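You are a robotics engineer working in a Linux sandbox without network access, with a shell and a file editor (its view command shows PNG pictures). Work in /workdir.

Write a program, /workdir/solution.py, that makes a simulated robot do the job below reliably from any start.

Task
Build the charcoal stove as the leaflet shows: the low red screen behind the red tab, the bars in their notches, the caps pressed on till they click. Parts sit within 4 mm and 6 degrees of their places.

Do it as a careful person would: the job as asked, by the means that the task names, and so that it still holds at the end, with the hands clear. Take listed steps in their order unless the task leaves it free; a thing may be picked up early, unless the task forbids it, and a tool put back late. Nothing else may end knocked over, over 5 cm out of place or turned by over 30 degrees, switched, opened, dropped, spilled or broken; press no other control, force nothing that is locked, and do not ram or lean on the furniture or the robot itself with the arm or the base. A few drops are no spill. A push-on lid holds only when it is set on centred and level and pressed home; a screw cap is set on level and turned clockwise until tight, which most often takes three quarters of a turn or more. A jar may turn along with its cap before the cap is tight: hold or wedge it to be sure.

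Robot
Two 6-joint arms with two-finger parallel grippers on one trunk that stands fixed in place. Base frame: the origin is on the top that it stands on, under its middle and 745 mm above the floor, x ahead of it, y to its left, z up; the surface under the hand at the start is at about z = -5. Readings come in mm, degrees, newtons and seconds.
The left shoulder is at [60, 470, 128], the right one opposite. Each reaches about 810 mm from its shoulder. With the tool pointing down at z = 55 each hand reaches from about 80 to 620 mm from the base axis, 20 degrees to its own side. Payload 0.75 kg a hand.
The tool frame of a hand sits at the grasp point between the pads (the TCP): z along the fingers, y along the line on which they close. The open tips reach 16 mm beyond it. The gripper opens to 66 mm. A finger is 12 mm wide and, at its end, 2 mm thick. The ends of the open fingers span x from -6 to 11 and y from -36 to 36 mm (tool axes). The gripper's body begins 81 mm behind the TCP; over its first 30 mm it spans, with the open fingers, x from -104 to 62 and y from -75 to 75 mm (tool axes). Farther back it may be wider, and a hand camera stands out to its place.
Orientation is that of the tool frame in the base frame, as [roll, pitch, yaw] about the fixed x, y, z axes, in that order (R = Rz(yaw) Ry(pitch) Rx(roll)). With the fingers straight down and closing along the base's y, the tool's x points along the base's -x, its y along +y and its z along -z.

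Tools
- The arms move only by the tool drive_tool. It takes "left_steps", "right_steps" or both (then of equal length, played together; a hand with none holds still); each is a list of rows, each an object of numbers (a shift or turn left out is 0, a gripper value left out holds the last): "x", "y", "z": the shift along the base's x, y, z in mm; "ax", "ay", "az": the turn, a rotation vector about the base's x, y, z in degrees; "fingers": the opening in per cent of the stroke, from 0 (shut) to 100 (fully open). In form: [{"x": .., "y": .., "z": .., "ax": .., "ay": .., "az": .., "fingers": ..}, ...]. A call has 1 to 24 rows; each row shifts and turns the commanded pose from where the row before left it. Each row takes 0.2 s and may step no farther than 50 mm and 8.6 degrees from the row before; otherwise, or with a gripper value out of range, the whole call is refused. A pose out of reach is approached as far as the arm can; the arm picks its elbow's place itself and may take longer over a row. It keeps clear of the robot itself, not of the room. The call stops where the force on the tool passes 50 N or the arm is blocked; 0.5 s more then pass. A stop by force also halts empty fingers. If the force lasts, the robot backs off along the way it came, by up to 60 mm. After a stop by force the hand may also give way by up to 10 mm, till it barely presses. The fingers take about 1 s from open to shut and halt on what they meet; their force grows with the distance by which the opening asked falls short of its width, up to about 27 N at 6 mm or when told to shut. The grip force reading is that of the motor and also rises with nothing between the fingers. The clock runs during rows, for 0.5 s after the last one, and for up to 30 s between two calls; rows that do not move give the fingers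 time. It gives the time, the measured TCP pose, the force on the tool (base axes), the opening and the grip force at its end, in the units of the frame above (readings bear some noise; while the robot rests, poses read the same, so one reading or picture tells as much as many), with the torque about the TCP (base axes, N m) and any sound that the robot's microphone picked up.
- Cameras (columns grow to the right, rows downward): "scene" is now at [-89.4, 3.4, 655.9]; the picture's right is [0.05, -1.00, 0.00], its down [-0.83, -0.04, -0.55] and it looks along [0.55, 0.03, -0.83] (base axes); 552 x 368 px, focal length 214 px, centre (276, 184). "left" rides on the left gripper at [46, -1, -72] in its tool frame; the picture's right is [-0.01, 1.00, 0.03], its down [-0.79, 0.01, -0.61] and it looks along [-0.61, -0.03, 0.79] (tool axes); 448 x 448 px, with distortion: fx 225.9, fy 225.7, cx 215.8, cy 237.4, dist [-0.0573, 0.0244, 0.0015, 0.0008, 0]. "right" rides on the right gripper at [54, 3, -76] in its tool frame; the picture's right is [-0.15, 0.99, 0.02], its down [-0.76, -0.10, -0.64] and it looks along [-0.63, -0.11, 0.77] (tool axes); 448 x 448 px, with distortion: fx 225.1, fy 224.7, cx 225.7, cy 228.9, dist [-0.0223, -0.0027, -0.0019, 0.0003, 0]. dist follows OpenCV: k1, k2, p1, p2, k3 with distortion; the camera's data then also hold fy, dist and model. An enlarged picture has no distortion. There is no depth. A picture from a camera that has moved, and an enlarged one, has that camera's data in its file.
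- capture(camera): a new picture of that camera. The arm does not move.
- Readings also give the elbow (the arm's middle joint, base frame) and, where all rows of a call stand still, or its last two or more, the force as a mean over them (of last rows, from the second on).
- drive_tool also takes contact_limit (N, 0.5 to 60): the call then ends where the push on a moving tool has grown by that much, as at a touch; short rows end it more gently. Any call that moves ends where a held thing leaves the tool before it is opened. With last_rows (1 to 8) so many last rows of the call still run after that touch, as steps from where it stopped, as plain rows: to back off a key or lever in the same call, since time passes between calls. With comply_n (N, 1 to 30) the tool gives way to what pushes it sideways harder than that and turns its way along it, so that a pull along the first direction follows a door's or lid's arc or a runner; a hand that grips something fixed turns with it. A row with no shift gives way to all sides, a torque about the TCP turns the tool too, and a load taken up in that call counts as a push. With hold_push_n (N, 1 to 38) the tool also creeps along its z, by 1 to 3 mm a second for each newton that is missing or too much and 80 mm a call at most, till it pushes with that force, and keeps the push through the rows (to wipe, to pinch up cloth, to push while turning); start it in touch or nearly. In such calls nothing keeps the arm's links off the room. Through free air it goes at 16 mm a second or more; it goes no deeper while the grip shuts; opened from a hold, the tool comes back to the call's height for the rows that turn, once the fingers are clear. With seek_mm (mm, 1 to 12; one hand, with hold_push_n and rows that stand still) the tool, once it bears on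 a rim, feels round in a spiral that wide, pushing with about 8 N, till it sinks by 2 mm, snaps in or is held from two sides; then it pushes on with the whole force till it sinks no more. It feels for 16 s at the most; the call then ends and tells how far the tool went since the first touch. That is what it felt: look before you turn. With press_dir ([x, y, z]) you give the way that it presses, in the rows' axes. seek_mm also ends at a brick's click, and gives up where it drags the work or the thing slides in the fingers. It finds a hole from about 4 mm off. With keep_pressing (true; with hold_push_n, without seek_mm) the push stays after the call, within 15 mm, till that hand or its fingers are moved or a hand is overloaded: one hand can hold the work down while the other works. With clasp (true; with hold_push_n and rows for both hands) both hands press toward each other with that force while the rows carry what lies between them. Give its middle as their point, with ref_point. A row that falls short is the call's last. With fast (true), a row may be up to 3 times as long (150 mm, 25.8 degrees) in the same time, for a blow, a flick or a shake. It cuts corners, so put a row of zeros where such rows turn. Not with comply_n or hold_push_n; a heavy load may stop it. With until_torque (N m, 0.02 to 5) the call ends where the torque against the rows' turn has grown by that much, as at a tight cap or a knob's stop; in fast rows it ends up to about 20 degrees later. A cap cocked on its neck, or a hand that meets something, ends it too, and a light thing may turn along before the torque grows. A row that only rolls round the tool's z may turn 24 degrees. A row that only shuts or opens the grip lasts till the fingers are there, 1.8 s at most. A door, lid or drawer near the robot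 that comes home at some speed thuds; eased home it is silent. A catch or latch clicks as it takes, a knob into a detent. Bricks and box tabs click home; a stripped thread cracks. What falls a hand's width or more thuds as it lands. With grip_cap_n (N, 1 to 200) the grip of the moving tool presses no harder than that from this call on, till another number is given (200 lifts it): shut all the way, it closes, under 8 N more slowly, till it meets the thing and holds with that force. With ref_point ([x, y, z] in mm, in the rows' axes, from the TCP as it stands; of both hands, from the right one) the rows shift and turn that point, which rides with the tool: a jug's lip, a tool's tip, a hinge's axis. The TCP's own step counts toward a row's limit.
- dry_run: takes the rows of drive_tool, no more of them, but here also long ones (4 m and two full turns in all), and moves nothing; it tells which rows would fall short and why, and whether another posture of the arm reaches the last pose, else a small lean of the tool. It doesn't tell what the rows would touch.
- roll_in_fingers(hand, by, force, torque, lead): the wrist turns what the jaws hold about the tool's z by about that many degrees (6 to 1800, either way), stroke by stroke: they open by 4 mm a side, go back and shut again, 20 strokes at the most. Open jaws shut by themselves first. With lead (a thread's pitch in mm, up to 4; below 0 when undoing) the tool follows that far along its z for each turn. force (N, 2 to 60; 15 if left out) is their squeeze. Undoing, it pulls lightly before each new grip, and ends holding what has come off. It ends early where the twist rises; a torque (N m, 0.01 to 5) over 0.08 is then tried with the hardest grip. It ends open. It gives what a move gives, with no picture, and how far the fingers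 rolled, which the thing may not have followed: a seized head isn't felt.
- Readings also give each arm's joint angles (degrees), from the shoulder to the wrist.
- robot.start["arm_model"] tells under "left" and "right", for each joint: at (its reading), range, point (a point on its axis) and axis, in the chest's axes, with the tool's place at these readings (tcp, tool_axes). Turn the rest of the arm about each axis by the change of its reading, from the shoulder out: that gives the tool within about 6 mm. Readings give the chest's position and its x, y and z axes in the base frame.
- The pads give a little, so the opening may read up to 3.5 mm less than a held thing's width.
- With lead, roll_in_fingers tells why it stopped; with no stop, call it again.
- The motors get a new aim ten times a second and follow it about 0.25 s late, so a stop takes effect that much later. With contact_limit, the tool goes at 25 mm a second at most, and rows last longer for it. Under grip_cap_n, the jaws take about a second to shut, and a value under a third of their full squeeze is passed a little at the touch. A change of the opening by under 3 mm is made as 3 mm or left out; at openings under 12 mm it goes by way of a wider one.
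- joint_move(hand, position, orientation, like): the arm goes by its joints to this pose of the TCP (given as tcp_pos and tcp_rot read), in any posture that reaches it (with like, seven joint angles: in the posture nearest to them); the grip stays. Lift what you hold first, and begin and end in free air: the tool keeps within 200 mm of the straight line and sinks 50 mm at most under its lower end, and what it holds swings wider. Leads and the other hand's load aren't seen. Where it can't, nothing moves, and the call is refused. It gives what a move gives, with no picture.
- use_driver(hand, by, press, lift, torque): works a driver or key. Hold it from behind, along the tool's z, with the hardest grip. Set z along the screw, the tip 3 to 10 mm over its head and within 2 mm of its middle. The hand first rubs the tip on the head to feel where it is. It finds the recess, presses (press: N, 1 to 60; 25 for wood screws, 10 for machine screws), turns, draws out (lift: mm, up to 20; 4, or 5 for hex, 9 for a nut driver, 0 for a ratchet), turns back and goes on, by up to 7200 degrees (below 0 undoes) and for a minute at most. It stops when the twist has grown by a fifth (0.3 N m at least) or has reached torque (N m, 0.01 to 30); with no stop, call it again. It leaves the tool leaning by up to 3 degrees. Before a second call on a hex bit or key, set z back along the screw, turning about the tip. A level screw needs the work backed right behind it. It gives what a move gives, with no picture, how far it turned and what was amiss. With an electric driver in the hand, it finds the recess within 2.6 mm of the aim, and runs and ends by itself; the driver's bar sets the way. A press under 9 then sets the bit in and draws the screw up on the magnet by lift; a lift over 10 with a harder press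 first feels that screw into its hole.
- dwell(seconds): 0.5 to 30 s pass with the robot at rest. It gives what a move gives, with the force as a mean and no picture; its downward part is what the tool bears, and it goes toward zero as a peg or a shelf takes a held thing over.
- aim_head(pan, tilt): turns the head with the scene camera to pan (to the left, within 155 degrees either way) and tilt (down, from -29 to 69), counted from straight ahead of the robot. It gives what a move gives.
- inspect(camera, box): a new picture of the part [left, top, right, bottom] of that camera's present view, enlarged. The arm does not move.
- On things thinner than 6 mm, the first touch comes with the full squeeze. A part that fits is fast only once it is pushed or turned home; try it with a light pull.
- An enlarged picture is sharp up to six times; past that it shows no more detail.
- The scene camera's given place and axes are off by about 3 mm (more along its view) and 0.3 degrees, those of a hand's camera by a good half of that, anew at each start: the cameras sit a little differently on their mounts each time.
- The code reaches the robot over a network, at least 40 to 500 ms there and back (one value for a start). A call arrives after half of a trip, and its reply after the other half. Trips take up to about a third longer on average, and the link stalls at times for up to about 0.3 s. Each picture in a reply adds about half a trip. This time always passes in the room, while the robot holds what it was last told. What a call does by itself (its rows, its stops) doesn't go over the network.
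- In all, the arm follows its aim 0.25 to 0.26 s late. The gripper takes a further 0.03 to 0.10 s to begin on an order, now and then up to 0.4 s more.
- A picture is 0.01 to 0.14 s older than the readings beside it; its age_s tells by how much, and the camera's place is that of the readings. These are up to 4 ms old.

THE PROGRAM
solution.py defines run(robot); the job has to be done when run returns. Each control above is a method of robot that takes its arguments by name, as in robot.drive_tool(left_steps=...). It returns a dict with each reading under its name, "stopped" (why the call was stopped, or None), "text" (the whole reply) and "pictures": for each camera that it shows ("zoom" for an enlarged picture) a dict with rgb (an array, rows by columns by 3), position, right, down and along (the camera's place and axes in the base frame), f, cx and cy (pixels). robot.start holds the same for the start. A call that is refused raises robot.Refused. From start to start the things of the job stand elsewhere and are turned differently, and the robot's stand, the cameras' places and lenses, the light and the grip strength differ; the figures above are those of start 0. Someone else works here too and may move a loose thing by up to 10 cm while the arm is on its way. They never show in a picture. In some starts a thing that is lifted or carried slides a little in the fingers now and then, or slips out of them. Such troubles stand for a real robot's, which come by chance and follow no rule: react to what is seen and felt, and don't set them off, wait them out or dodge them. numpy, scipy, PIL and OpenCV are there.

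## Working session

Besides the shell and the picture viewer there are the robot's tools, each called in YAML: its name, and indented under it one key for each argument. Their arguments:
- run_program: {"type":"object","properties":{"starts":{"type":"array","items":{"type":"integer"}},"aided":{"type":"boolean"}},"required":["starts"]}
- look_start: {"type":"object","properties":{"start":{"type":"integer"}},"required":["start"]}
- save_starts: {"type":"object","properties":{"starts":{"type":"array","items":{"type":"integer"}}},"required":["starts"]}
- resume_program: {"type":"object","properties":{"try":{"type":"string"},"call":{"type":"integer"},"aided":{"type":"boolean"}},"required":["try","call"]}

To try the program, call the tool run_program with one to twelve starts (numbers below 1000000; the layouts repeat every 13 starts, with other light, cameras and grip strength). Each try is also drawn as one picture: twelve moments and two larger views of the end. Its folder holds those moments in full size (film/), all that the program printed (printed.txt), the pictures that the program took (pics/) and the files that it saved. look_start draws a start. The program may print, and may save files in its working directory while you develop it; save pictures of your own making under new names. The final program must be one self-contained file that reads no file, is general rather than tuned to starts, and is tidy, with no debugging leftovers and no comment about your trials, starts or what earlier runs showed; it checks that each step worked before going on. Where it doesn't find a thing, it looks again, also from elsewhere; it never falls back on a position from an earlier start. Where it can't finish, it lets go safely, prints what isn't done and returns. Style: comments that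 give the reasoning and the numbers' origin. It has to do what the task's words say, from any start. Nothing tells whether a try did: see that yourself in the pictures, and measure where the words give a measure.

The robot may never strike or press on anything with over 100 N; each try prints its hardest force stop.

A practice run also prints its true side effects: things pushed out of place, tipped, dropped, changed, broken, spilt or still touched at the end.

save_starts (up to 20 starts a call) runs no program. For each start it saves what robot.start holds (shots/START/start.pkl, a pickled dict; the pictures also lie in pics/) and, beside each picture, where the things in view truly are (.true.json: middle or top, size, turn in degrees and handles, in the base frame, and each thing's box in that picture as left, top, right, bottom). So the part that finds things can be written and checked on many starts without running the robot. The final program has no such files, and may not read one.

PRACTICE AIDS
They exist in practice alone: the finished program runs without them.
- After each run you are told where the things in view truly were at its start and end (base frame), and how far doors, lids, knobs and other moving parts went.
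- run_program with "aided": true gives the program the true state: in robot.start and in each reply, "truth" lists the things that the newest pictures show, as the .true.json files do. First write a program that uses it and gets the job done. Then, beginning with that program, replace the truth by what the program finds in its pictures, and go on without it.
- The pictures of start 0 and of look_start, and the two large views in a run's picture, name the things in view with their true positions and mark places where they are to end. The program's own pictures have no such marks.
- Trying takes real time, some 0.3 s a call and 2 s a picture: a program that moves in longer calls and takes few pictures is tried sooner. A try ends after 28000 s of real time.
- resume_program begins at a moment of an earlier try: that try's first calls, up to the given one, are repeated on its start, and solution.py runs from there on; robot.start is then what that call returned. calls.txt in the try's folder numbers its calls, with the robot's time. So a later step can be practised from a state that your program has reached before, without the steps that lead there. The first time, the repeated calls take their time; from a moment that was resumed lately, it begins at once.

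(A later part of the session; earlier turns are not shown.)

```bash
cd /workdir && cat src/e_vision.py src/f_find.py
```

```text
# ----------------------------------------------------------------------------
# Sight: the models' edges are matched with the pictures' edges
# ----------------------------------------------------------------------------
DIRECTIONS = 12  # edge directions that the coarse search tells apart


class View:
    """A picture without distortion. It is valid as long as its camera has not moved."""

    def __init__(self, rgb, f, centre, camera, arms):
        self.rgb, self.f, self.centre, self.camera = rgb, f, np.array(centre) - 0.5, camera
        self.size = np.array(rgb.shape[1::-1])
        self.log = np.log(rgb.astype(np.float32) + 25)  # contrast counts alike in light and shade
        self._distances = None
        hidden = np.zeros(rgb.shape[:2], np.uint8)
        for arm in arms:
            solids = arm.solids()
            for solid in solids[:4] if camera is arm.camera else solids:  # its own camera sees the fingers only
                if apply(inv(camera.pose), solid)[:, 2].min() > 1:
                    hull = cv2.convexHull(self.pixels(solid).clip(-2e4, 2e4).astype(np.int32))
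                    cv2.fillConvexPoly(hidden, hull, 1)
        self.free = cv2.dilate(hidden, np.ones((9, 9))) == 0

    def pixels(self, points):
        c = apply(inv(self.camera.pose), points)
        return self.centre + self.f * c[..., :2] / np.maximum(c[..., 2:], 1)

    def on_level(self, pixels, z):
        """Where the rays through these pixels meet the level z."""
        C = self.camera.pose
        rays = np.c_[(pixels - self.centre) / self.f, np.ones(len(pixels))] @ C[:3, :3].T
        return C[:3, 3] + rays * (z - C[2, 3]) / np.minimum(rays[:, 2:], -1e-3)

    def at(self, image, pixels):
        i = (pixels + 0.5).astype(int).clip(0, self.size - 1)
        return image[i[..., 1], i[..., 0]]

    def shows(self, pixels):
        return ((pixels > 2) & (pixels < self.size - 3)).all(-1) & self.at(self.free, pixels)

    def edge_distance(self, pixels, normals):
        """Pixels from each place to the nearest edge that runs across its normal."""
        if self._distances is None:
            smooth = cv2.GaussianBlur(self.log, (0, 0), 0.9)
            gx, gy = cv2.Sobel(smooth, -1, 1, 0) / 8, cv2.Sobel(smooth, -1, 0, 1) / 8
            a, b = (cv2.GaussianBlur(m.mean(2), (0, 0), 0.8) for m in (gx * gx - gy * gy, 2 * gx * gy))
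            power, doubled = np.hypot(a, b), np.arctan2(b, a)
            rows, columns = np.indices(power.shape, dtype=np.float32)
            dx, dy = np.cos(doubled / 2), np.sin(doubled / 2)
            crest = power > max(6 * np.percentile(power, 40), 0.008 ** 2)  # well above the grain
            for s in (-1, 1):
                crest &= power >= 0.95 * cv2.remap(power, columns + s * dx, rows + s * dy, cv2.INTER_LINEAR)
            self._distances = np.array([cv2.distanceTransform(
                1 - (crest & (np.cos(doubled - 2 * np.pi * k / DIRECTIONS) > 0.85)).astype(np.uint8), cv2.DIST_L2, 3)
                for k in range(DIRECTIONS)]).clip(0, 999)
        k = np.round(np.arctan2(normals[..., 1], normals[..., 0]) / np.pi * DIRECTIONS).astype(int) % DIRECTIONS
        i = (pixels + 0.5).astype(int).clip(0, self.size - 1)
        return self._distances[k, i[..., 1], i[..., 0]]

    def edges_across(self, pixels, normals, reach):
        """Along each normal: the offsets of the edges there, and their strengths from 0 to 1."""
        steps = np.arange(-reach - 1, reach + 1.1, 0.5)
        line = pixels[:, None] + steps[:, None] * normals[:, None]
        tangents = (normals[:, ::-1] * [1, -1])[:, None]
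        profile = np.mean([cv2.remap(self.log, (line + a * tangents).astype(np.float32), None, cv2.INTER_CUBIC,
                                     borderMode=cv2.BORDER_REPLICATE) for a in (-2.1, -0.7, 0.7, 2.1)], axis=0)
        slope = np.sqrt(((profile[:, 2:] - profile[:, :-2]) ** 2).mean(2))
        left, middle, right = slope[:, :-2], slope[:, 1:-1], slope[:, 2:]
        # A crest beside a much stronger one is only the camera's sharpening.
        crest = (middle > left) & (middle >= right) & (middle > 0.4 * ndimage.maximum_filter1d(middle, 9, axis=1))
        offsets = steps[2:-2] + np.where(crest, 0.25 * (left - right) / np.minimum(left - 2 * middle + right, -1e-9), 0)
        return offsets, np.where(crest, middle ** 3 / (middle ** 3 + 0.045 ** 3), 0)


class Trace:
    """The edge points of one thing that one view should show, and how they follow the unknowns."""

    def __init__(self, sight, view, thing, most=700):
        self.view, self.thing, self.sight = view, thing, sight
        shape, T, k = thing.shape, thing.pose, sight.k
        eye = view.camera.pose[:3, 3]
        i = shape.facing(apply(inv(T), eye) / k)
        i = i[view.shows(view.pixels(apply(T, shape.points[i] * k)))]
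        share = min(1.0, 1.5 * most / max(len(i), 1))
        i = i[:round(len(i) * share)]
        for other in sight.things + ([] if thing in sight.things else [thing]):
            to_other = inv(other.pose)
            points, local_eye = apply(to_other @ T, shape.points[i] * k) / k, apply(to_other, eye) / k
            hidden = blocked(other.shape.bounds[None], points, local_eye, 1.0)
            hidden[hidden] = blocked(other.shape.boxes, points[hidden], local_eye, -0.05 if other is thing else 0.2)
            i = i[~hidden]
        self.points = apply(T, shape.points[i] * k)
        self.pixels = view.pixels(self.points)
        step = view.pixels(self.points + shape.tangents[i] @ T[:3, :3].T) - self.pixels
        self.normals = unit(step)[:, ::-1] * [1, -1]
        self.lengths = np.linalg.norm(step, axis=1) * EDGE_STEP / share  # pixels of edge that a point stands for
        self.zoom = view.f / np.linalg.norm(self.points - eye, axis=1)  # pixels per mm

    def rates(self, modes):
        """Pixel shifts per mode: points x 2 x modes."""
        index, C = self.sight.belief.index, self.view.camera.pose
        twist = (sum(lever.T @ modes[index[u]] for u, lever in self.thing.levers().items())
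                 - sum(lever.T @ modes[index[u]] for u, lever in self.view.camera.levers().items()))
        c = apply(inv(C), self.points)
        A = (C[:3, :2].T - (c[:, :2] / c[:, 2:])[:, :, None] * C[:3, 2]) * (self.view.f / c[:, 2])[:, None, None]
        rates = np.concatenate([A, np.cross(self.points[:, None], A)], axis=2) @ twist
        growth = (self.points - self.thing.pose[:3, 3]) / self.sight.k
        return rates + (A @ growth[:, :, None]) * modes[index[self.sight.scale]]


class Sight:
    """Takes pictures and corrects the belief by them."""

    def __init__(self, robot, belief, arms):
        self.robot, self.belief, self.arms, self.things = robot, belief, arms, []
        self.scale = belief.reset(Unknown([1.0]), 0.05)
        robot.aim_head(pan=12, tilt=58)  # from here it sees all that the arms can reach
        picture = robot.capture(camera="scene")["pictures"]["scene"]
        self.head = belief.reset(Thing(None, camera_pose(picture)), [3, 3, 6, 0.3, 0.3, 0.3])
        self.names = {self.head: "scene", **{arm.camera: arm.side for arm in arms}}
        self.random = np.random.default_rng(0)

    @property
    def k(self):
        return self.scale.value[0]

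    def outline(self, thing):
        return apply(thing.pose, corners(thing.shape.bounds) * self.k)

    def raw_pixels(self, camera, points):
        """Where points lie in the camera's whole picture, and that picture's size."""
        lens = self.robot.start["pictures"][self.names[camera]]
        c = apply(inv(camera.pose), points)
        return [lens["cx"], lens["cy"]] + lens["f"] * c[:, :2] / np.maximum(c[:, 2:], 1), np.array(lens["rgb"].shape[1::-1])

    def enlarge(self, camera, low, high):
        picture = self.robot.inspect(camera=self.names[camera], box=[int(v) for v in (*low, *high)])["pictures"]["zoom"]
        return View(picture["rgb"], picture["f"], (picture["cx"], picture["cy"]), camera, self.arms)

    def look(self, camera, points, margin=8):
        """An enlarged picture of these points; beyond six times it would show no more."""
        pixels, size = self.raw_pixels(camera, points)
        low, high = (pixels.min(0) - margin).clip(0, size), (pixels.max(0) + margin).clip(0, size)
        half = size / 2 * np.clip(((high - low) / size).max(), 1 / 6, 1)
        middle = ((low + high) / 2).clip(half, size - half)
        return self.enlarge(camera, middle - half, middle + half)

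    def traces(self, views, things, most=700):
        traces = [Trace(self, view, thing, most) for view in views for thing in things]
        return [t for t in traces if len(t.points) >= 5]

    def match(self, views, things):
        """The share of the things' edges that the views show within a pixel or so of their places."""
        hits, total = 0.0, 1e-9
        for t in self.traces(views, things):
            offsets, strengths = t.view.edges_across(t.pixels, t.normals, 4)
            near = abs(offsets) < np.clip(0.4 * t.zoom, 1.1, 2.5)[:, None]
            aligned = t.view.edge_distance(t.pixels, t.normals) < 3.5
            hits += t.lengths @ (((strengths * near).max(1) > 0.2) & aligned)
            total += t.lengths.sum()
        return hits / max(total, 60.0)  # a few pixels of edge prove nothing

    def search(self, traces, modes):
        """The likeliest of many guesses drawn from the belief, refined by drawing round the best."""
        rates = [t.rates(modes) for t in traces]
        flat = np.concatenate(rates).reshape(-1, modes.shape[1])
        _, doubt, axes = np.linalg.svd(flat / np.sqrt(len(flat) / 2), full_matrices=False)
        axes, doubt = axes[doubt > 0.4], doubt[doubt > 0.4]  # in pixels
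        if norm(doubt) < 1.5:
            return np.zeros(modes.shape[1])
        rates = [(r @ axes.T).astype(np.float32) for r in rates]
        total = sum(np.sqrt(t.lengths).sum() for t in traces)
        guesses = self.random.normal(size=(3000, len(doubt))) * self.random.uniform(0.2, 1.6, (3000, 1))
        for width in np.geomspace(max(norm(doubt) / 4, 1.6), 1.2, 3 + int(np.log2(norm(doubt)))):
            score = -0.003 * (guesses ** 2).sum(1)
            for t, r in zip(traces, rates):
                d = t.view.edge_distance(t.pixels.astype(np.float32) + np.tensordot(guesses.astype(np.float32), r, (1, 2)), t.normals)
                score += 1 / (1 + (d / width) ** 2) @ np.sqrt(t.lengths) / total
            best = guesses[np.argsort(-score)[:40]]
            scatter = self.random.normal(size=(1200, len(doubt))) * self.random.uniform(0.2, 1.2, (1200, 1))
            guesses = np.vstack([best, np.repeat(best, 30, 0) + scatter * np.minimum(width / doubt, 0.6)])
        return best[0] @ axes

    def fit(self, views, things, least=0.45, only=None):
        """Correct the belief so that the things' edges meet the views'.

        Returns the share of edges that then match. Below least, or where it
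        would take an unlikely change, the belief stays as it was and 0 is returned.
        """
        belief, saved = self.belief, self.belief.save()
        unknowns = {u: None for item in things + [v.camera for v in views] for u in item.levers()}
        modes = belief.modes(only or [self.scale, *unknowns])
        traces = self.traces(views, things, 60 + 200 // (len(views) * len(things)))
        if not traces:
            return 0.0
        z = self.search(traces, modes)
        belief.move(modes @ z)
        for reach, widths in ((6, (2.0, 1.4)), (4, (1.4, 1.0)), (3, (0.8, 0.7))):
            traces = self.traces(views, things)
            if not traces:
                belief.restore(saved)
                return 0.0
            J = np.concatenate([np.einsum("na,nam->nm", t.normals, t.rates(modes)) for t in traces])
            offsets, strengths = map(np.concatenate, zip(*[t.view.edges_across(t.pixels, t.normals, reach) for t in traces]))
            # Errors run along an edge: 25 pixels of it count as one measurement,
            # good to half a pixel plus the 0.15 mm by which bevels shift it.
            trust = np.concatenate([np.minimum(t.lengths / 25, 1) / (0.25 + (0.15 * t.zoom) ** 2) for t in traces])
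            step = np.zeros(len(z))
            for width in np.repeat(widths, 3):
                pull = strengths * np.exp(-0.5 * ((offsets - (J @ step)[:, None]) / width) ** 2)
                total = pull.sum(1) + 1e-9
                weighted = J.T * (trust * total / (total + 0.2))
                information = weighted @ J + np.eye(len(z))
                step = np.linalg.solve(information, weighted @ ((pull * offsets).sum(1) / total) - z)
            z = z + step
            belief.move(modes @ step)
        quality = self.match(views, things)
        if quality < least or z @ z > 60:
            debug_fit(self, views, things, quality, z, False)  #DBG
            belief.restore(saved)
            return 0.0
        belief.cov -= modes @ (np.eye(len(z)) - np.linalg.inv(information)) @ modes.T
        debug_fit(self, views, things, quality, z, True)  #DBG
        return quality

    def survey(self, points, zoom=3):
        """The head camera's picture, enlarged piece by piece over these points."""
        pixels, size = self.raw_pixels(self.head, points)
        whole = self.enlarge(self.head, (0, 0), size)
        zoom = zoom * 220 / whole.f  # about a pixel per mm on the table, whatever the lens
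        canvas = cv2.warpAffine(whole.rgb, np.array([[zoom, 0, 0], [0, zoom, 0]]), tuple((size * zoom).astype(int)),
                                flags=cv2.INTER_CUBIC, borderMode=cv2.BORDER_REPLICATE)
        plain = canvas.astype(np.float32)
        low, high, tile = pixels.min(0).clip(0, size), pixels.max(0).clip(0, size), size / zoom
        low = np.minimum(low, size - tile)
        starts = [np.linspace(a, max(a, b - t), int((b - a) / (t - 3)) + 1) for a, b, t in zip(low, high, tile)]
        for start in itertools.product(*starts):
            piece = self.enlarge(self.head, start, start + tile)
            s = zoom * whole.f / piece.f
            M = np.c_[s * np.eye(2), zoom * whole.centre - s * piece.centre]
            rgb = cv2.warpAffine(piece.rgb, M, canvas.shape[1::-1], flags=cv2.INTER_CUBIC, borderMode=cv2.BORDER_REPLICATE)
            inside = cv2.warpAffine(np.ones(piece.free.shape, np.uint8), M, canvas.shape[1::-1], flags=cv2.INTER_NEAREST) > 0
            gain = np.median((plain[inside] + 1) / (rgb[inside] + 1.0), axis=0)  # each piece has its own exposure
            canvas[inside] = (rgb[inside] * gain).clip(0, 255)
        return View(canvas, zoom * whole.f, zoom * whole.centre + 0.5, self.head, self.arms)


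# ----------------------------------------------------------------------------
# Finding parts whose places are not known at all
# ----------------------------------------------------------------------------
WORKTOP = box((-100, 700), (-520, 760), (0, 130))  # where parts are looked for


class Finder:
    """Searches one view: colour proposes places, the model's edges decide."""

    def __init__(self, sight, view, table):
        self.sight, self.view, self.table = sight, view, table
        smooth = cv2.GaussianBlur(view.log, (0, 0), 1.2)
        light = smooth.mean(2)
        tint = smooth - light[..., None]
        # The table is grey and fills most of the middle: it gives white balance and exposure.
        middle = view.pixels(spots(range(0, 500, 10), range(-300, 500, 10), [0]))
        middle = middle[view.shows(middle)]
        tint, light = tint - np.median(view.at(tint, middle), 0), light - np.percentile(view.at(light, middle), 70)
        r, g, b = np.moveaxis(tint, 2, 0)
        hue, strength = np.arctan2(np.sqrt(3) * (g - b), 2 * r - g - b) / DEG, np.linalg.norm(tint, axis=2)
        self.masks = {name: (abs(wrap(hue - centre)) < width) & (strength > least) for name, centre, width, least in (
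            ("red", 4, 17, 0.33), ("gold", 50, 14, 0.36), ("brown", 30, 18, 0.16),
            ("green", 125, 40, 0.06), ("blue", -148, 32, 0.1))}
        self.masks.update(plain=strength < 0.17, dark=(strength < 0.2) & (light < -0.3),
                          light=(strength < 0.2) & (light > -0.4), any=view.free)

    def proposals(self, shape, rest, k, yaws, area):
        """Scores and poses, best first, for the shape resting so on the table."""
        view, rest = self.view, self.table.pose @ rest
        paint = {colour: points * k @ rest[:3, :3].T for colour, points in shape.paint.items()}
        colour, (anchor, *_) = next(iter(paint.items()))
        stride = 3 if norm(shape.bounds[1]) < 200 or shape is BASE else 5
        seeds = view.on_level(np.argwhere(self.masks[colour][::stride, ::stride])[:, ::-1] * stride, rest[2, 3] + anchor[2])
        seeds = seeds[((seeds > area[0]) & (seeds < area[1]))[:, :2].all(1)]
        if yaws is None:  # a step moves the part's ends by about 5 mm
            yaws = np.arange(0, 360 / shape.symmetry, min(10, 300 / abs(shape.bounds[:, :2]).max()))
        found = []
        for yaw in yaws:
            R = turn(Z * yaw)
            places = seeds - R @ anchor
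            for colour, points in paint.items():
                places = places[view.at(self.masks[colour], view.pixels(places[:, None] + points @ R.T)).mean(1) > 0.78]
            # Places within one square of 100 mm show nearly the same edges.
            squares = np.unique(places[:, :2] // 100 @ [1, 100], return_inverse=True)[1]
            for group in (places[squares == i] for i in set(squares)):
                T = pose(group.mean(0), R @ rest[:3, :3])
                i = shape.facing(apply(inv(T), view.camera.pose[:3, 3]) / k, 500)
                if shape in SCREENS:  # in the rack they hide each other's lower parts
                    i = i[shape.points[i, 2] > shape.bounds[1, 2] - 35]
                points = apply(T, shape.points[i[:120]] * k)
                step = view.pixels(points + shape.tangents[i[:120]] @ T[:3, :3].T) - view.pixels(points)
                for n, keep in ((25, 60), (120, 4)):
                    pixels = view.pixels(group[:, None] + points[:n] - T[:3, 3])
                    score = (1 / (1 + (view.edge_distance(pixels, step[:n, ::-1] * [1, -1]) / 3) ** 2)).mean(1)
                    best = np.argsort(-score)[:keep]
                    group, score = group[best], score[best]
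                found += [(s, pose(p, T[:3, :3])) for s, p in zip(score, group)]
        return sorted(found, key=lambda f: -f[0])

    def find(self, shapes, rests, area=WORKTOP, yaws=None, scales=None, least=0.55):
        """The best match for a part that rests on the table in one of these ways, or None.

        With scales, the kit's scale is sought too.
        """
        sight, belief = self.sight, self.sight.belief
        found = [(score, shape, T, k) for shape in shapes for k in scales or [sight.k] for rest in rests
                 for score, T in self.proposals(shape, rest, k, yaws, area)[:600]]
        tried, best, before = [], (0, None, None), belief.save()
        for _, shape, T, k in sorted(found, key=lambda f: -f[0]):
            if len(tried) < 4 and all(norm(T[:3, 3] - p) > 9 for p in tried) and not self.taken(shape, T):
                tried.append(T[:3, 3])
                sight.scale.value = np.array([k])
                thing = belief.reset(Thing(shape, inv(self.table.pose) @ T, self.table), 0.1)
                belief.loosen(thing, [4, 4, 0.3, 0, 0, 0 if shape is CAP else 3], about=pose(R=T[:3, :3].T))
                quality = sight.fit([self.view], [thing], least, only=None if scales else [thing])
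                if quality > best[0] and not self.taken(shape, thing.pose):
                    best = quality, thing, belief.save()
                belief.restore(before)
        if best[1]:
            belief.restore(best[2])
            sight.things.append(best[1])
            best[1].quality = best[0]  #DBG
        return best[1]

    def taken(self, shape, T):
        """Whether a part there would overlap a like one that is known already."""
        points = apply(T, np.vstack(list(shape.paint.values())) * self.sight.k)
        return any(box_distance(shape.bounds[None] * self.sight.k, apply(inv(other.pose), points)).min() < 6
                   for other in self.sight.things if other.shape is shape)
```

```bash
cd /workdir && cat src/g_motion.py src/h_job.py
```

```text
# ----------------------------------------------------------------------------
# Planning: clear ways and workable grasps
# ----------------------------------------------------------------------------
# The head's pole with its foot, and the arms' turrets with theirs.
ROBOT_BULK = np.array([box((-130, 25), (-25, 25), (0, 700)), box((-60, 58), (-58, 58), (0, 40))]
                      + [box((-150, 60 + r), (y - r, y + r), (0, z)) for y in (-470, 470) for r, z in ((65, 170), (95, 25))])
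CLUTTER = 50.0  # the rack and the trays of food are not modelled; they are lower than this


class Room:
    """What one arm has to keep clear of."""

    def __init__(self, sight, table, arm, without=None):
        self.arm, self.k, self.floor = arm, sight.k, table.pose[2, 3]
        self.solids = [(inv(t.pose), t.shape.bulk * sight.k) for t in sight.things if t not in (without, arm.load)]
        self.solids.append((pose(), ROBOT_BULK))

    def gap(self, points):
        gap = 40.0
        for to_local, boxes in self.solids:
            local, reach = apply(to_local, points), max(gap, 0)
            near = ((local > boxes[:, 0].min(0) - reach) & (local < boxes[:, 1].max(0) + reach)).all(1)
            if near.any():
                gap = min(gap, box_distance(boxes, local[near]).min())
        return gap

    def gaps(self, q, opening):
        """Clearance of the fingers with their load, of the rest of the arm, and the height of the former."""
        arm = self.arm
        T, joints = arm.pose_at(q), arm.chain(q)[1]
        tips = both_fingers(FINGER_SKIN, opening)
        if arm.load:
            tips.append(apply(arm.load.value, arm.load.shape.skin * self.k))
        tips, palm = apply(T, np.vstack(tips)), apply(T, PALM_SKIN)
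        forearm = np.linspace(joints[2], joints[3], 15)[:, None] + spots([-25, 25], [-25, 25], [-30])
        body = np.vstack([palm, forearm.reshape(-1, 3)])
        return self.gap(tips), min(self.gap(body), body[:, 2].min() - self.floor - 25), tips[:, 2].min() - self.floor

    def admits(self, T, opening):
        """Whether the hand can work at this pose."""
        q = self.arm.solve(T, spare=5)
        if q is None:
            return False
        tips, body, height = self.gaps(q, opening)
        return tips > 0.5 and body > 12 and height > 0.5

    def transit_gap(self, q):
        tips, body, height = self.gaps(q, self.arm.opening)
        return min(tips, body - 8, height - CLUTTER)

    def route(self, goal):
        """Readings, a row apart, on a clear way to the goal's."""
        arm, start = self.arm, self.arm.q
        ends = [(q, self.transit_gap(q)) for q in (start, goal)]

        def distance(a, b):  # roughly what the hand covers, in mm
            return norm((a - b) * [7, 7, 6, 3.5, 4, 3])

        def leg(a, b, step):
            return list(np.linspace(a, b, int(distance(a, b) / step) + 2)[1:])

        def clear(a, b):  # the arm cuts corners by up to 25 mm, but not where it starts and stops
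            return all(self.transit_gap(q) > min([25] + [gap - 3 + 0.15 * distance(q, end) for end, gap in ends])
                       for q in leg(a, b, 14))

        def raised(q, height):
            T = arm.pose_at(q)
            inward = unit((arm.shoulder - T[:3, 3]) * [1, 1, 0])
            lifts = (arm.solve(shifted(T, height * (Z + pull * inward)), 3) for pull in (0, 0.5, -0.5, 1, -1, 2))
            return next((lifted for lifted in lifts if lifted is not None), q)

        random = np.random.default_rng(0)
        detours = [[]] + [[raised(start, a), raised(goal, b)] for a, b in sorted(
            itertools.product((30, 80, 150, 220), repeat=2), key=sum)]
        for _ in range(100):  # by way of a posture with the hand high and near its own shoulder
            a, b = detours[random.integers(1, 17)]
            drawn_in = random.uniform([20, -40, 75, 0, 75, 0], [80, -10, 105, 0, 105, 0])
            detours.append([a, np.r_[drawn_in[:5], (a[5] + b[5]) / 2], b])
        for detour in detours:
            legs = list(zip([start] + detour, detour + [goal]))
            if all(clear(a, b) for a, b in legs):
                fine, path = [q for a, b in legs for q in leg(a, b, 2)], [start]
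                for q in fine:  # slowly near the ends
                    if distance(q, path[-1]) > min([45] + [8 + 0.35 * distance(q, end) for end, _ in ends]):
                        path.append(q)
                return path[1:] + [goal]
        raise Trouble(f"the {arm.side} hand finds no clear way")


class Grasp:
    """A way to hold a part: the fingertips' place on it, and the tool's tilt about the closing line.

    A tilt below zero has the camera on the lower side.
    """

    def __init__(self, width, slack, along, height, tilt, cost):
        self.width, self.slack, self.tilt, self.cost = width, slack, tilt, cost
        self.tips = np.array([along, 0, height])

    def tool(self, spin, k):
        """The tool's pose in the part's frame, with the hand turned round the part by spin."""
        return pose(R=turn(Z * spin)) @ pose(self.tips * k, DOWN @ turn(Y * self.tilt)) @ pose(-TIP * Z)


def grasps(shape):
    """Tilting lengthens the arm's reach, but makes pushing less straight and hides more from the camera."""
    tilts = (0, -12, 12, -24, 24, -36, 36, -48, 48)
    if shape is POST:  # held low, it does not pivot so easily in the fingers
        return [Grasp(20, 18, 0, z, t, (t / 22) ** 2 + (z - 65) / 40) for z in (65, 90) for t in (0, -12, -24, -33)]
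    if shape is CAP:
        return [Grasp(26, slack, 0, 3 + abs(t) / 12, t, (t / 25) ** 2 + (16 - slack) / 8) for t in (0, -12, -24, -33) for slack in (16, 9)]
    if shape is GRATE:
        return [Grasp(12, 20, 0, 22 + abs(t) / 12, t, (t / 30) ** 2) for t in tilts]
    if shape is BAR:
        return [Grasp(12, 14, x, abs(t) / 12 + 1, t, (t / 30) ** 2 + abs(x) / 15) for t in tilts for x in (0, -20, 20)]
    return [Grasp(2, 18, 0, shape.bounds[1, 2] - 28, t, ((t - 12) / 30) ** 2) for t in tilts]


class Hold:
    """A grasp at one place: the tool's pose in the part's frame, and the same drawn back clear of it."""

    def __init__(self, grasp, tool, back, cost):
        self.grasp, self.tool, self.back, self.cost = grasp, tool, back, cost


def best_hold(room, shape, grasp, T, lift):
    """How the room's arm can best hold a part at pose T and lift it so far, or None."""
    arm, k, options = room.arm, room.k, []
    for spin in np.arange(0, 360, max(20, 360 / shape.symmetry)):
        tool = grasp.tool(spin, k)
        q = arm.solve(shifted(T @ tool, Z * lift), spare=5)
        if q is not None:  # a straight elbow or wrist and a twisted forearm make small moves coarse
            strain = np.maximum([(55 - q[2]) / 20, (35 - q[4]) / 15, abs(q[3]) / 80, (abs(q[5]) - 90) / 120], 0)
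            options.append((strain @ strain, tool))
    rise = (shape.bounds[1, 2] - grasp.tips[2]) * k + 22
    opening = grasp.width * k + grasp.slack
    for cost, tool in sorted(options, key=lambda option: option[0]):
        if all(room.admits(shifted(T @ tool, Z * h), opening) for h in np.linspace(0, lift, 2 + int(lift / 25))):
            for way in (-(T @ tool)[:3, 2], Z):
                back = shifted(T @ tool, way * rise / way[2])
                if all(room.admits(between(T @ tool, back, t), opening) for t in (0.33, 0.67, 1)):
                    return Hold(grasp, tool, inv(T) @ back, cost)
    return None


# ----------------------------------------------------------------------------
# The job
# ----------------------------------------------------------------------------
PARKED = np.array([-37.0, -24, 96, 0, 88, 0])  # swung outward, where the arm hides nothing from the head


class Seat(Thing):
    """A part's place. Entry is how far above it the part first meets what guides it."""

    def __init__(self, name, shape, T, parent, entry):
        super().__init__(shape, T, parent)
        self.name, self.entry, self.part = name, entry, None


def around(point, reach):
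    return np.array([point - reach, point + reach])


class Job:
    def __init__(self, robot):
        self.robot, self.belief = robot, Belief()
        self.arms = [Arm(robot, side, self.belief) for side in ("left", "right")]
        self.sight = Sight(robot, self.belief, self.arms)
        self.table = self.belief.reset(Thing(None, flat_pose(0, 0, -5)), [0, 0, 5, 0, 0, 0])
        self.base = self.board = None
        self.seats = []

    @property
    def k(self):
        return self.sight.k

    def room(self, arm, without=None):
        return Room(self.sight, self.table, arm, without)

    # ---- getting about

    def park(self, arm):
        if abs(arm.q - PARKED).max() > 5:
            arm.follow(self.room(arm).route(PARKED))

    def travel(self, arm, T):
        for other in self.arms:
            if other is not arm:
                self.park(other)
        goal = arm.solve(T)
        if goal is None:
            raise Trouble(f"the {arm.side} hand cannot reach that far")
        stopped = arm.follow(self.room(arm).route(goal))
        if stopped:
            raise Trouble(f"the {arm.side} arm was stopped: {stopped}")

    # ---- getting to know the room

    def survey(self):
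        for arm in self.arms:
            self.park(arm)
        return Finder(self.sight, self.sight.survey(spots([-20], [-450, 720], [0]).tolist() + spots([650], [-450, 720], [150]).tolist()), self.table)

    def find_kit(self, finder):
        sight, belief = self.sight, self.belief
        self.base = finder.find([BASE], [flat_pose(0, 0, PLATE_TOP)], scales=(0.93, 1.0, 1.07))
        belief.loosen(self.base, [6, 6, 0.3, 0, 0, 0])
        k = self.k
        finder.find(LEAFLETS, [pose(R=turn(Y * 30))], around(self.base.pose[:3, 3] + 200 * X, [80, 200, 0]), range(-24, 25, 2))
        self.board = finder.find([BOARD], [pose()], yaws=range(-60, 60, 2), least=0.4)
        for y in HOLDERS:
            post = belief.reset(Thing(POST, self.board.value @ flat_pose(0, y * k, BOARD_TOP * k), self.table), [2.5, 2.5, 0.3, 0.3, 0.3, 3])
            if sight.fit([finder.view], [post], only=[post]):
                sight.things.append(post)
        for _ in range(4):
            finder.find([CAP], [flat_pose(0, 0, BOARD_TOP * k)], around(apply(self.board.pose, -100 * k * X), [100, 150, 0]))
        for _ in range(3):
            finder.find([BAR], [flat_pose(0, 0, RAIL_TOP * k)], around(apply(self.board.pose, -190 * k * X), 85))
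        low = finder.find([LOW_SCREEN], [flat_pose(0, 0, RACK_FLOOR * k)])
        for shape in (NOTCHED_SCREEN, NOTCHED_SCREEN, TALL_SCREEN):
            finder.find([shape], [flat_pose(0, 0, RACK_FLOOR * k)], around(low.pose[:3, 3], 150), yaw_of(low.pose) + np.arange(-6, 7, 2), least=0.4)
        for _ in range(2):
            finder.find([GRATE], [pose()])

    def vantages(self, arm, point, distances):
        """Readings, in random order, at which the hand's camera looks at the point from free air."""
        room, random = self.room(arm), self.sight.random
        sight_line = turn(Y * -17) @ Z  # the middle of what the fingers never hide
        for _ in range(300):
            tilt = np.r_[random.normal(0, 20, 2), 0]
            R = turn(tilt) @ turn(Z * random.uniform(-180, 180)) @ DOWN
            T = pose(point - R @ (arm.camera.value[:3, 3] + sight_line * random.uniform(*distances)), R)
            q = arm.solve(T, spare=10)
            if q is not None and q[0] < 85 and (R @ sight_line)[2] < -0.7 and room.transit_gap(q) > 28:
                yield q

    def calibrate(self, arm, marks):
        """Look at known things, each time from where the arm's pose is least sure."""

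        def doubt(q):
            levers = arm.levers(q)
            i = np.concatenate([self.belief.index[unknown] for unknown in levers])
            v, w = np.hsplit(np.vstack(list(levers.values())), 2)
            lever = np.c_[v + np.cross(w, arm.pose_at(q)[:3, 3]), 300 * w]
            return np.trace(lever.T @ self.belief.cov[np.ix_(i, i)] @ lever)

        choices = [(q, mark) for mark in marks for q in itertools.islice(self.vantages(arm, mark.pose[:3, 3], (220, 330)), 25)]
        seen = 0
        for _ in range(14):
            # The base comes first and often: its many edges are matched even while the arm is degrees off.
            among = [i for i, (_, mark) in enumerate(choices) if mark is self.base or seen in (2, 4, 5)]
            q, mark = choices.pop(max(among, key=lambda i: doubt(choices[i][0])))
            self.travel(arm, arm.pose_at(q))
            seen += self.sight.fit([self.sight.look(arm.camera, self.sight.outline(mark), 40)], marks, 0.6) > 0
            log("calib", arm.side, q.round(), arm.offsets.value, self.k, self.table.pose[2, 3], self.base.pose[:3, 3])  #DBG
            if seen == 8:
                return
        raise Trouble(f"the {arm.side} hand's camera does not recognise the kit")

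    def refit(self, view, thing, only=None):
        """Match a thing afresh, so that its pose hangs together with the camera's errors."""
        self.belief.reset(thing, [0, 0, 0, 2.5 if thing.shape in SCREENS else 0.05, 0.05, 0])
        self.belief.loosen(thing, [9, 9, 0.3, 0, 0, 1.5], about=pose(R=thing.pose[:3, :3].T))
        self.sight.fit([view], [thing], only=only)

    def prepare(self):
        finder = self.survey()
        self.find_kit(finder)
        marks = [thing for thing in self.sight.things if thing.shape in (BASE, GRATE, BAR)]
        for mark in marks[1:]:
            self.refit(finder.view, mark)
        self.sight.fit([self.sight.look(self.sight.head, self.sight.outline(self.base), 2)], [self.base])
        for arm in self.arms[::-1]:
            self.calibrate(arm, marks)
        for thing in self.sight.things:  # the head camera is now known better, and with it all that it saw
            if thing not in marks:
                self.refit(finder.view, thing, only=[thing])
        k = self.k
        sides = {"back": (1, 0), "left": (0, 1), "right": (0, -1), "front": (-1, 0)}
        posts = {f"{a} {b}": PITCH * np.add(sides[a], sides[b]) for a in ("back", "front") for b in ("left", "right")}
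        drop = POST_TOP - SOCKET_TOP
        places = (  # in the leaflet's order
            [(side, GRATE, (0, TRAY_MIDDLE * sides[side][1], 0), 0, TRAY_TOP) for side in ("right", "left")]
            + [(corner, POST, (*p, 0), 0, SOCKET_TOP) for corner, p in posts.items()]
            + [(side, shape, (*np.multiply(sides[side], PITCH), SOCKET_TOP), 90 * sides[side][0], drop) for side, shape in (
                ("back", TALL_SCREEN), ("right", NOTCHED_SCREEN), ("left", NOTCHED_SCREEN), ("front", LOW_SCREEN))]
            + [(row, BAR, (x, 0, SOCKET_TOP + TALL - NOTCH_DEPTH), 90, NOTCH_DEPTH)
               for row, x in zip(("back", "middle", "front"), NOTCHES)]
            + [(corner, CAP, (*p, POST_TOP), 0, PIN_TOP - POST_TOP) for corner, p in posts.items()])
        self.seats = [Seat(f"{where} {shape.name}", shape, flat_pose(*np.multiply(p, k), yaw), self.base, entry * k)
                      for where, shape, p, yaw, entry in places]

    # ---- choosing part, hand and grasp

    def loose(self, shape):
        return [t for t in self.sight.things if t.shape is shape and all(seat.part is not t for seat in self.seats)]

    def holds(self, shape, T, lift, without=None):
        """The best hold on a part at T, for each arm and each of the shape's grasps."""
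        rooms = {arm: self.room(arm, without) for arm in self.arms}
        found = {(arm, i): best_hold(rooms[arm], shape, grasp, T, lift)
                 for arm in self.arms for i, grasp in enumerate(grasps(shape))}
        return {key: hold for key, hold in found.items() if hold}

    def way_stations(self, shape):
        """Places where one arm can leave a part for the other."""
        if shape in SCREENS:  # a screen stands only in grooves
            return [Seat("way station", shape, seat.value, self.base, seat.entry)
                    for seat in self.seats if seat.shape is LOW_SCREEN]
        room = self.room(self.arms[0])
        places = [flat_pose(*p, yaw_of(self.base.pose)) for p in spots(range(100, 300, 40), range(-160, 161, 40), [0])]
        places = [T for T in places if room.gap(apply(self.table.pose @ T, shape.skin * self.k)) > 35]
        places.sort(key=lambda T: norm(T[:2, 3] - [170, 0]))
        return [Seat("way station", shape, T, self.table, 0.0) for T in places[:6]]

    def lift_for(self, part):
        """How far up a part has to go to come free of what holds it."""
        if part.parent is self.base:
            return max(seat.entry for seat in self.seats if seat.shape is part.shape) + 12
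        return 30 if part.shape is POST or part.shape in SCREENS else 20

    def plan(self, seat):
        """The next move toward filling the seat: arm, part, hold on it, where it goes, hold there."""

        def leg(starts, ends):
            return min(((starts[key].cost + 1.5 * ends[key].cost + ends[key].grasp.cost, key)
                        for key in starts if key in ends), key=lambda option: option[0], default=(np.inf, None))

        ends = self.holds(seat.shape, seat.pose, seat.entry + 12)
        starts = {part: self.holds(part.shape, part.pose, self.lift_for(part), part) for part in self.loose(seat.shape)}
        options = [(*leg(holds, ends), part, seat, ends) for part, holds in starts.items()]
        detour = 3.0  # worth about as much as a grasp tilted by 40 degrees
        if min((option[0] for option in options), default=0) > detour:
            for station in self.way_stations(seat.shape):
                middle = self.holds(seat.shape, station.pose, station.entry + 20)
                for part, holds in starts.items():
                    cost, key = leg(holds, middle)
                    options.append((cost / 2 + detour + leg(middle, ends)[0], key, part, station, middle))
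        cost, key, part, goal, holds = min(options, key=lambda option: option[0], default=(np.inf,) * 5)
        if cost == np.inf:
            raise Trouble(f"no {seat.shape.name} is within reach")
        log("plan", seat.name, "->", goal.name, key[0].side, part.pose[:3, 3].round(), vars(holds[key].grasp), cost)  #DBG
        return key[0], part, starts[part][key], goal, holds[key]

    # ---- picking up

    def pick(self, arm, part, hold):
        sight, belief, width = self.sight, self.belief, hold.grasp.width * self.k
        self.travel(arm, part.pose @ hold.back)
        if arm.opening < STROKE - 5:
            arm.fingers(STROKE)
        belief.loosen(part, [2, 2, 0.3, 2 if part.shape in SCREENS else 0.2, 0.2, 4 if part.shape is POST else 1])
        before = part.pose  #DBG
        if not sight.fit([sight.look(arm.camera, sight.outline(part), 15)], [part], 0.5):
            raise Trouble(f"the {part.shape.name} is not where it was")
        log("seen", offset(before, part.pose), belief.spread(part), vs_truth(self, part))  #DBG
        arm.fingers(width + hold.grasp.slack, wait=0)
        grip = part.pose @ hold.tool
        near = between(part.pose @ hold.back, grip, 14 / (hold.back - hold.tool)[2, 3])
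        arm.settle(near, 2)
        arm.straight(grip, step=8)
        arm.settle(grip, 1.2)
        arm.fingers(0)
        log("grip", arm.opening, width, arm.reading[arm.side + "_grasp_force"], offset(grip, arm.pose))  #DBG
        if not max(width - 4.5, -1) < arm.opening < width + 2.5:
            raise Trouble(f"the fingers missed the {part.shape.name}")
        # The pads centre the part and square it with themselves.
        d = offset(grip, arm.pose) * [1, 0, 1, 0, 1, 0]
        lift = self.lift_for(part)
        part.value, part.parent, arm.load = inv(nudged(hold.tool, d)), arm, part
        belief.reset(part, [1.5, 1.2, 1.5, 1, 2, 1], about=inv(part.value) @ pose(10 * Z))
        arm.lag.loosen([0.3, 0, 0.2, 0])
        arm.straight(shifted(arm.pose, Z * lift), step=8)

    # ---- putting in

    def goal(self, arm, seat, hold):
        """The tool's pose with its load in the seat, turned as the hold has it."""
        part = arm.load
        spin = yaw_of(hold.tool @ part.value)
        return seat.pose @ flat_pose(0, 0, 0, spin - wrap(spin, 360 / part.shape.symmetry)) @ inv(part.value)
```

```bash
cd /workdir && cat exp/dbg.py exp/e7.py exp/dev.py mk.sh; grep -c mv runs/015_start0/log.txt; grep mv runs/015_start0/log.txt | tail -30 | cut -c1-220
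```

```text
import os, pickle, json, time, sys, types
from PIL import Image
np.set_printoptions(precision=2,suppress=True,linewidth=220)
DBG=dict(n=0,calls=0,t=0,robot=None,save=True,t0=time.time(),cmd={},moves=[])
def log(*a):
    with open('log.txt','a') as f: print(f"[{DBG['calls']}]",*[(round(float(x),3) if isinstance(x,(float,np.floating)) else x) for x in a],file=f)
def overlay(sight,view,things,scale=1):
    im=cv2.resize(view.rgb,None,fx=scale,fy=scale,interpolation=cv2.INTER_CUBIC) if scale!=1 else view.rgb.copy()
    im=(255*(im/255.)**.7).astype(np.uint8)
    if scale==1: im[~view.free&(cv2.dilate(view.free.astype(np.uint8),np.ones((3,3)))>0)]=(0,120,255)
    for t in sight.traces([view],things,1500):
        o,s=view.edges_across(t.pixels,t.normals,4)
        ok=((s*(abs(o)<np.clip(.4*t.zoom,1.1,2.5)[:,None])).max(1)>.2)&(view.edge_distance(t.pixels,t.normals)<3.5)
        for p,g,z in zip(((t.pixels+.5)*scale).astype(int),ok,t.zoom):
            r=2 if z>3 else 1
            im[p[1]:p[1]+r,p[0]:p[0]+r]=(0,255,0) if g else (255,0,255)
    return im
def debug_fit(sight,views,things,quality,z,ok):
    if views[0].rgb.shape[0]>500 or not DBG['save']: return
    DBG['n']+=1; os.makedirs('dbg',exist_ok=True)
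    ims=[overlay(sight,v,things) for v in views]
    im=np.hstack([np.pad(i,((0,448-i.shape[0]),(0,0),(0,0))) for i in ims])
    cv2.putText(im,f"{DBG['n']} c{DBG['calls']} {things[0].shape.name} {quality:.2f} {'ok' if ok else 'FAIL'}",(4,14),0,.5,(255,255,0),1)
    Image.fromarray(im).save(f"dbg/{DBG['n']:03d}.jpg",quality=92,subsampling=0)
    log(f"   fit#{DBG['n']}",'+'.join(t.shape.name for t in things),'+'.join(sight.names[v.camera] for v in views),f"q={quality:.2f} zz={z@z:.1f}",'' if ok else 'FAIL')
class Spy:
    def __init__(s,robot):
        for nm in ('<run_path>',):
            m=types.ModuleType(nm); m.__dict__.update(globals()); sys.modules[nm]=m
        if DBG.get('record',True): pickle.dump(('start',{},robot.start),open('record.pkl','wb'))
        DBG['robot']=robot; s.start=robot.start; DBG['truth']=robot.start.get('truth')
    @property
    def Refused(s): return DBG['robot'].Refused
    def __getattr__(s,name):
        if name.startswith('__'): raise AttributeError(name)
        def f(**k):
            r=getattr(DBG['robot'],name)(**k); DBG['calls']+=1
            if DBG.get('record',True): pickle.dump((name,k,r),open('record.pkl','ab'))
            if r.get('truth'): DBG['truth']=r['truth']
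            if r.get('stopped'): log('STOP',r['stopped'])
            for key in r:
                if 'sound' in key or 'hear' in key: log('SOUND',key,r[key])
            if name=='drive_tool': DBG['moves'].append((DBG['calls'],k,{a:b for a,b in r.items() if a not in('pictures','truth')}))
            return r
        return f
def checkpoint(job,name,**extra):
    pickle.dump((job,DBG['calls'],DBG['n'],extra),open(f'state_{name}.pkl','wb')); log('CHECKPOINT',name)
    pickle.dump(DBG['moves'],open('moves.pkl','wb'))
def restore(robot,path):
    Spy(robot); job,DBG['calls'],DBG['n'],extra=pickle.load(open(path,'rb'))
    by={s.name:s for s in (BASE,BOARD,GRATE,POST,CAP,BAR,*SCREENS)}
    for t in list(job.belief.index)+job.seats+[e for e in extra.values() if isinstance(e,Thing)]:
        if getattr(t,'shape',None): t.shape=by.get(t.shape.name,t.shape)
    return job,extra
def vs_truth(job,p):
    tr=DBG.get('truth')
    if not tr: return ''
    tr=tr['things'] if isinstance(tr,dict) else tr
    b=np.array([p.shape.bulk[:,0].min(0),p.shape.bulk[:,1].max(0)])
    c=apply(p.pose,b.mean(0)*job.k); l=[t for t in tr if t['name'].endswith(p.shape.name)]
    if not l: return ''
    t=min(l,key=lambda t:norm(c-t['centre']))
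    return f"est-true {c-t['centre']} yaw {wrap(yaw_of(p.pose)-t['yaw'],90):.1f} tilt {angle(p.pose[:3,2],Z):.1f}/{t.get('tilt')}"
class Replay:
    Refused=RuntimeError
    def __init__(s,path,skip=0):
        s.f=open(path,'rb'); s.start=pickle.load(s.f)[2]; DBG['record']=False
        for _ in range(skip): pickle.load(s.f)
    def __getattr__(s,name):
        def f(**k):
            n,_,r=pickle.load(s.f); assert n==name,(n,name); return r
        return f
def debug_move(arm,T0,path,touching):
    G=arm.pose_at(path[-1]); T=arm.pose
    log(f"      mv {arm.side[0]}{'T' if touching else ''} n={len(path)}",(G[:3,3]-T0[:3,3]).round(1),'err',(T[:3,3]-G[:3,3]).round(1),rotvec(T[:3,:3]@G[:3,:3].T).round(1),'F',np.round(arm.reading[arm.side+'_force']),'w',arm.opening)
def hover(job,seat):
    S=job.sight
    arm,part,h0,goal,h1=job.plan(seat)
    job.pick(arm,part,h0)
    job.travel(arm,shifted(job.goal(arm,goal,h1),Z*(goal.entry+14)))
    for cam in (arm.camera,S.head):
        v=S.look(cam,np.vstack([S.outline(part),S.outline(goal)]),10)
        S.fit([v],[job.base]); b=part.value; S.fit([v],[part]); log('inhand',offset(b,part.value),job.belief.spread(part),vs_truth(job,part))
    return arm,part,goal,h1
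def run(robot):
    job=Job(Spy(robot)); tr=DBG['truth']
    job.prepare(); DBG['truth']=tr
    checkpoint(job,'prep')
    for seat in job.seats[:2]:
        arm,part,goal,h1=hover(job,seat)
        G=job.goal(arm,goal,h1)
        arm.settle(shifted(G,Z*(goal.entry+3)),.8)
        arm.straight(shifted(G,Z*-1),step=4,touching=True)
        log('down',offset(goal.pose,part.pose))
        arm.fingers(h1.grasp.width+h1.grasp.slack)
        part.value,part.parent,arm.load,seat.part=goal.value,job.base,None,part; job.belief.reset(part,[1,1,1,1,1,1])
        arm.lag.loosen([.3,0,.2,0]); arm.straight(goal.pose@h1.back)
        S=job.sight; S.fit([S.look(c,S.outline(part)) for c in (arm.camera,S.head)],[part]); log('placed',offset(goal.pose,part.pose))
    checkpoint(job,'grates')
    arm,part,goal,h1=hover(job,job.seats[5])
    checkpoint(job,'hover',arm=arm,part=part,goal=goal,h1=h1)
    G=job.goal(arm,goal,h1); T=shifted(G,Z*(goal.entry+6))
    for i in range(16): arm.straight(T)
    for i in range(8):
        arm.straight(shifted(T,Z*8)); arm.straight(T,step=4)
    checkpoint(job,'end')
# offline helpers: load src, replay a saved survey
import glob,pickle,json,time,sys
import numpy as np
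def debug_fit(*a): pass
for f in sorted(glob.glob('/workdir/src/*.py')): exec(compile(open(f).read(),f,'exec'))
from PIL import Image
class Fake:
    def __init__(s,start): s.start=start
    def aim_head(s,**k): pass
    def capture(s,**k): return s.start
def load(n):
    start,readings,rgb,f,c=pickle.load(open(f'/workdir/sv/{n}.pkl','rb'))
    r=Fake(start); b=Belief(); arms=[Arm(r,s,b) for s in('left','right')]
    for a,rd in zip(arms,readings): a.reading=rd; a.q=a.joints(a.read_pose())
    S=Sight(r,b,arms)
    return S,View(rgb,f,c,S.head,arms)
KS=1.045*np.array([1,.9701,1.0127,.9811,1.0205,.9565,.9811,.9798,.9915,.9798,.9157,.9901,.8993])
ZS=[-4.9,-6.3,-5.1,-5.8,-0.3,-1.0,-7.8,-9.1,-1.7,-8.1,-0.2,-6.4,-0.9]
def truth(n):
    return json.load(open(f'/workdir/shots/{n%13}/pics/000_scene.true.json'))
def top_view(v,z,xs=(-120,760),ys=(-560,800),res=1.0):
    gx,gy=np.meshgrid(np.arange(xs[1],xs[0],-res),np.arange(ys[1],ys[0],-res),indexing='ij')
    px=v.pixels(np.stack([gx,gy,gx*0+z],-1)).astype(np.float32)
    return cv2.remap(v.rgb,px,None,cv2.INTER_LINEAR)
#!/bin/bash
cd /workdir; cat src/[a-h]*.py exp/dbg.py "$@" > solution.py
20
[3]       mv l n=21 [-37.6 508.8 114.9] err [ 0.9 -0.7 -1.2] [ 0.   0.3 -0. ] F [6. 3. 6.] w 66.1
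[4]       mv r n=20 [ -12.8 -458.6   40.3] err [ 0.1 -0.1 -1.6] [-0.1  0.2  0. ] F [ 6. -3.  6.] w 66.1
[17]       mv r n=27 [  19.9  693.4 -136.9] err [1.4 1.4 1.7] [ 0.9 -0.3  0.3] F [-1. -3.  2.] w 66.1
[21]       mv r n=29 [ 54.4 -68.8 -44.7] err [-0.5 -0.8 -2.3] [-0.1  0.5  0.3] F [0. 0. 3.] w 66.1
[24]       mv r n=23 [-243.4 -297.1   52.7] err [ 1.1 -1.5  1.5] [ 0.1 -0.5  0. ] F [2. 4. 3.] w 66.1
[27]       mv r n=25 [248.2 319.2   9.4] err [-0.2 -0.  -0.7] [ 0.1  0.  -0.1] F [ -8. -10.  -4.] w 66.1
[30]       mv r n=21 [ 23.2 -40.7 -29. ] err [-0.1 -0.5 -3.9] [-0.5  0.3 -0.1] F [12. 10.  2.] w 66.1
[33]       mv r n=23 [-148.5   98.6   -4.8] err [1.5 2.8 1.9] [ 0.7  0.1 -0.4] F [0. 4. 4.] w 66.1
[36]       mv r n=24 [122.3 -64.1 -41.9] err [-1.9  0.  -2.3] [-0.4  0.1  0.2] F [10. 12. -0.] w 66.1
[39]       mv r n=16 [-17.2  -0.5  47.9] err [-0.5  0.1  0.4] [-0.1  0.1  0.1] F [ -8. -10.  -4.] w 66.1
[42]       mv r n=22 [ -57.7 -637.4  147.5] err [-0.2  0.2  1. ] [-0.1 -0.   0.3] F [ 6. -4.  4.] w 66.1
[44]       mv l n=25 [  40.9 -584.1 -128.7] err [ 2.   1.  -1.3] [-0.   0.1 -0.2] F [-7. 12. -6.] w 66.1
[46]       mv l n=16 [ 28.3 121.  -28.5] err [ 1.8  1.6 -1.4] [-0.1  0.1  0.1] F [10. -5.  0.] w 66.1
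[49]       mv l n=17 [-39.8 384.1   5.6] err [-0.7 -0.3  0.4] [0.1 0.  0. ] F [ 6.  4. -0.] w 66.1
[52]       mv l n=24 [ -75.6 -513.2    2. ] err [-0.9 -1.7  0.7] [-0.4  0.   0. ] F [-3. 10. -1.] w 66.1
[55]       mv l n=26 [ 74.4 510.  -43.6] err [-0.4 -0.3  0.4] [ 0.   0.3 -0.7] F [ 6.  6. -2.] w 66.1
[58]       mv l n=15 [25.4  4.3 17.9] err [ 0.5 -0.   0.3] [ 0.3 -0.5  0.2] F [-0. -0. -5.] w 66.1
[61]       mv l n=27 [  47.8 -460.5   24.6] err [ 0.6  0.5 -0.4] [-0.2  0.1  0.1] F [-10.   9.  -4.] w 66.1
[64]       mv l n=22 [23.2 79.6 -3. ] err [-0.9  2.3 -1.4] [ 0.3  0.2 -0.2] F [ 9. -6. -0.] w 66.1
[66]       mv l n=16 [-98.9 263.  -97.1] err [0.3 0.6 0.2] [ 0.1 -0.   0.2] F [ 9. -0. -0.] w 66.1
```

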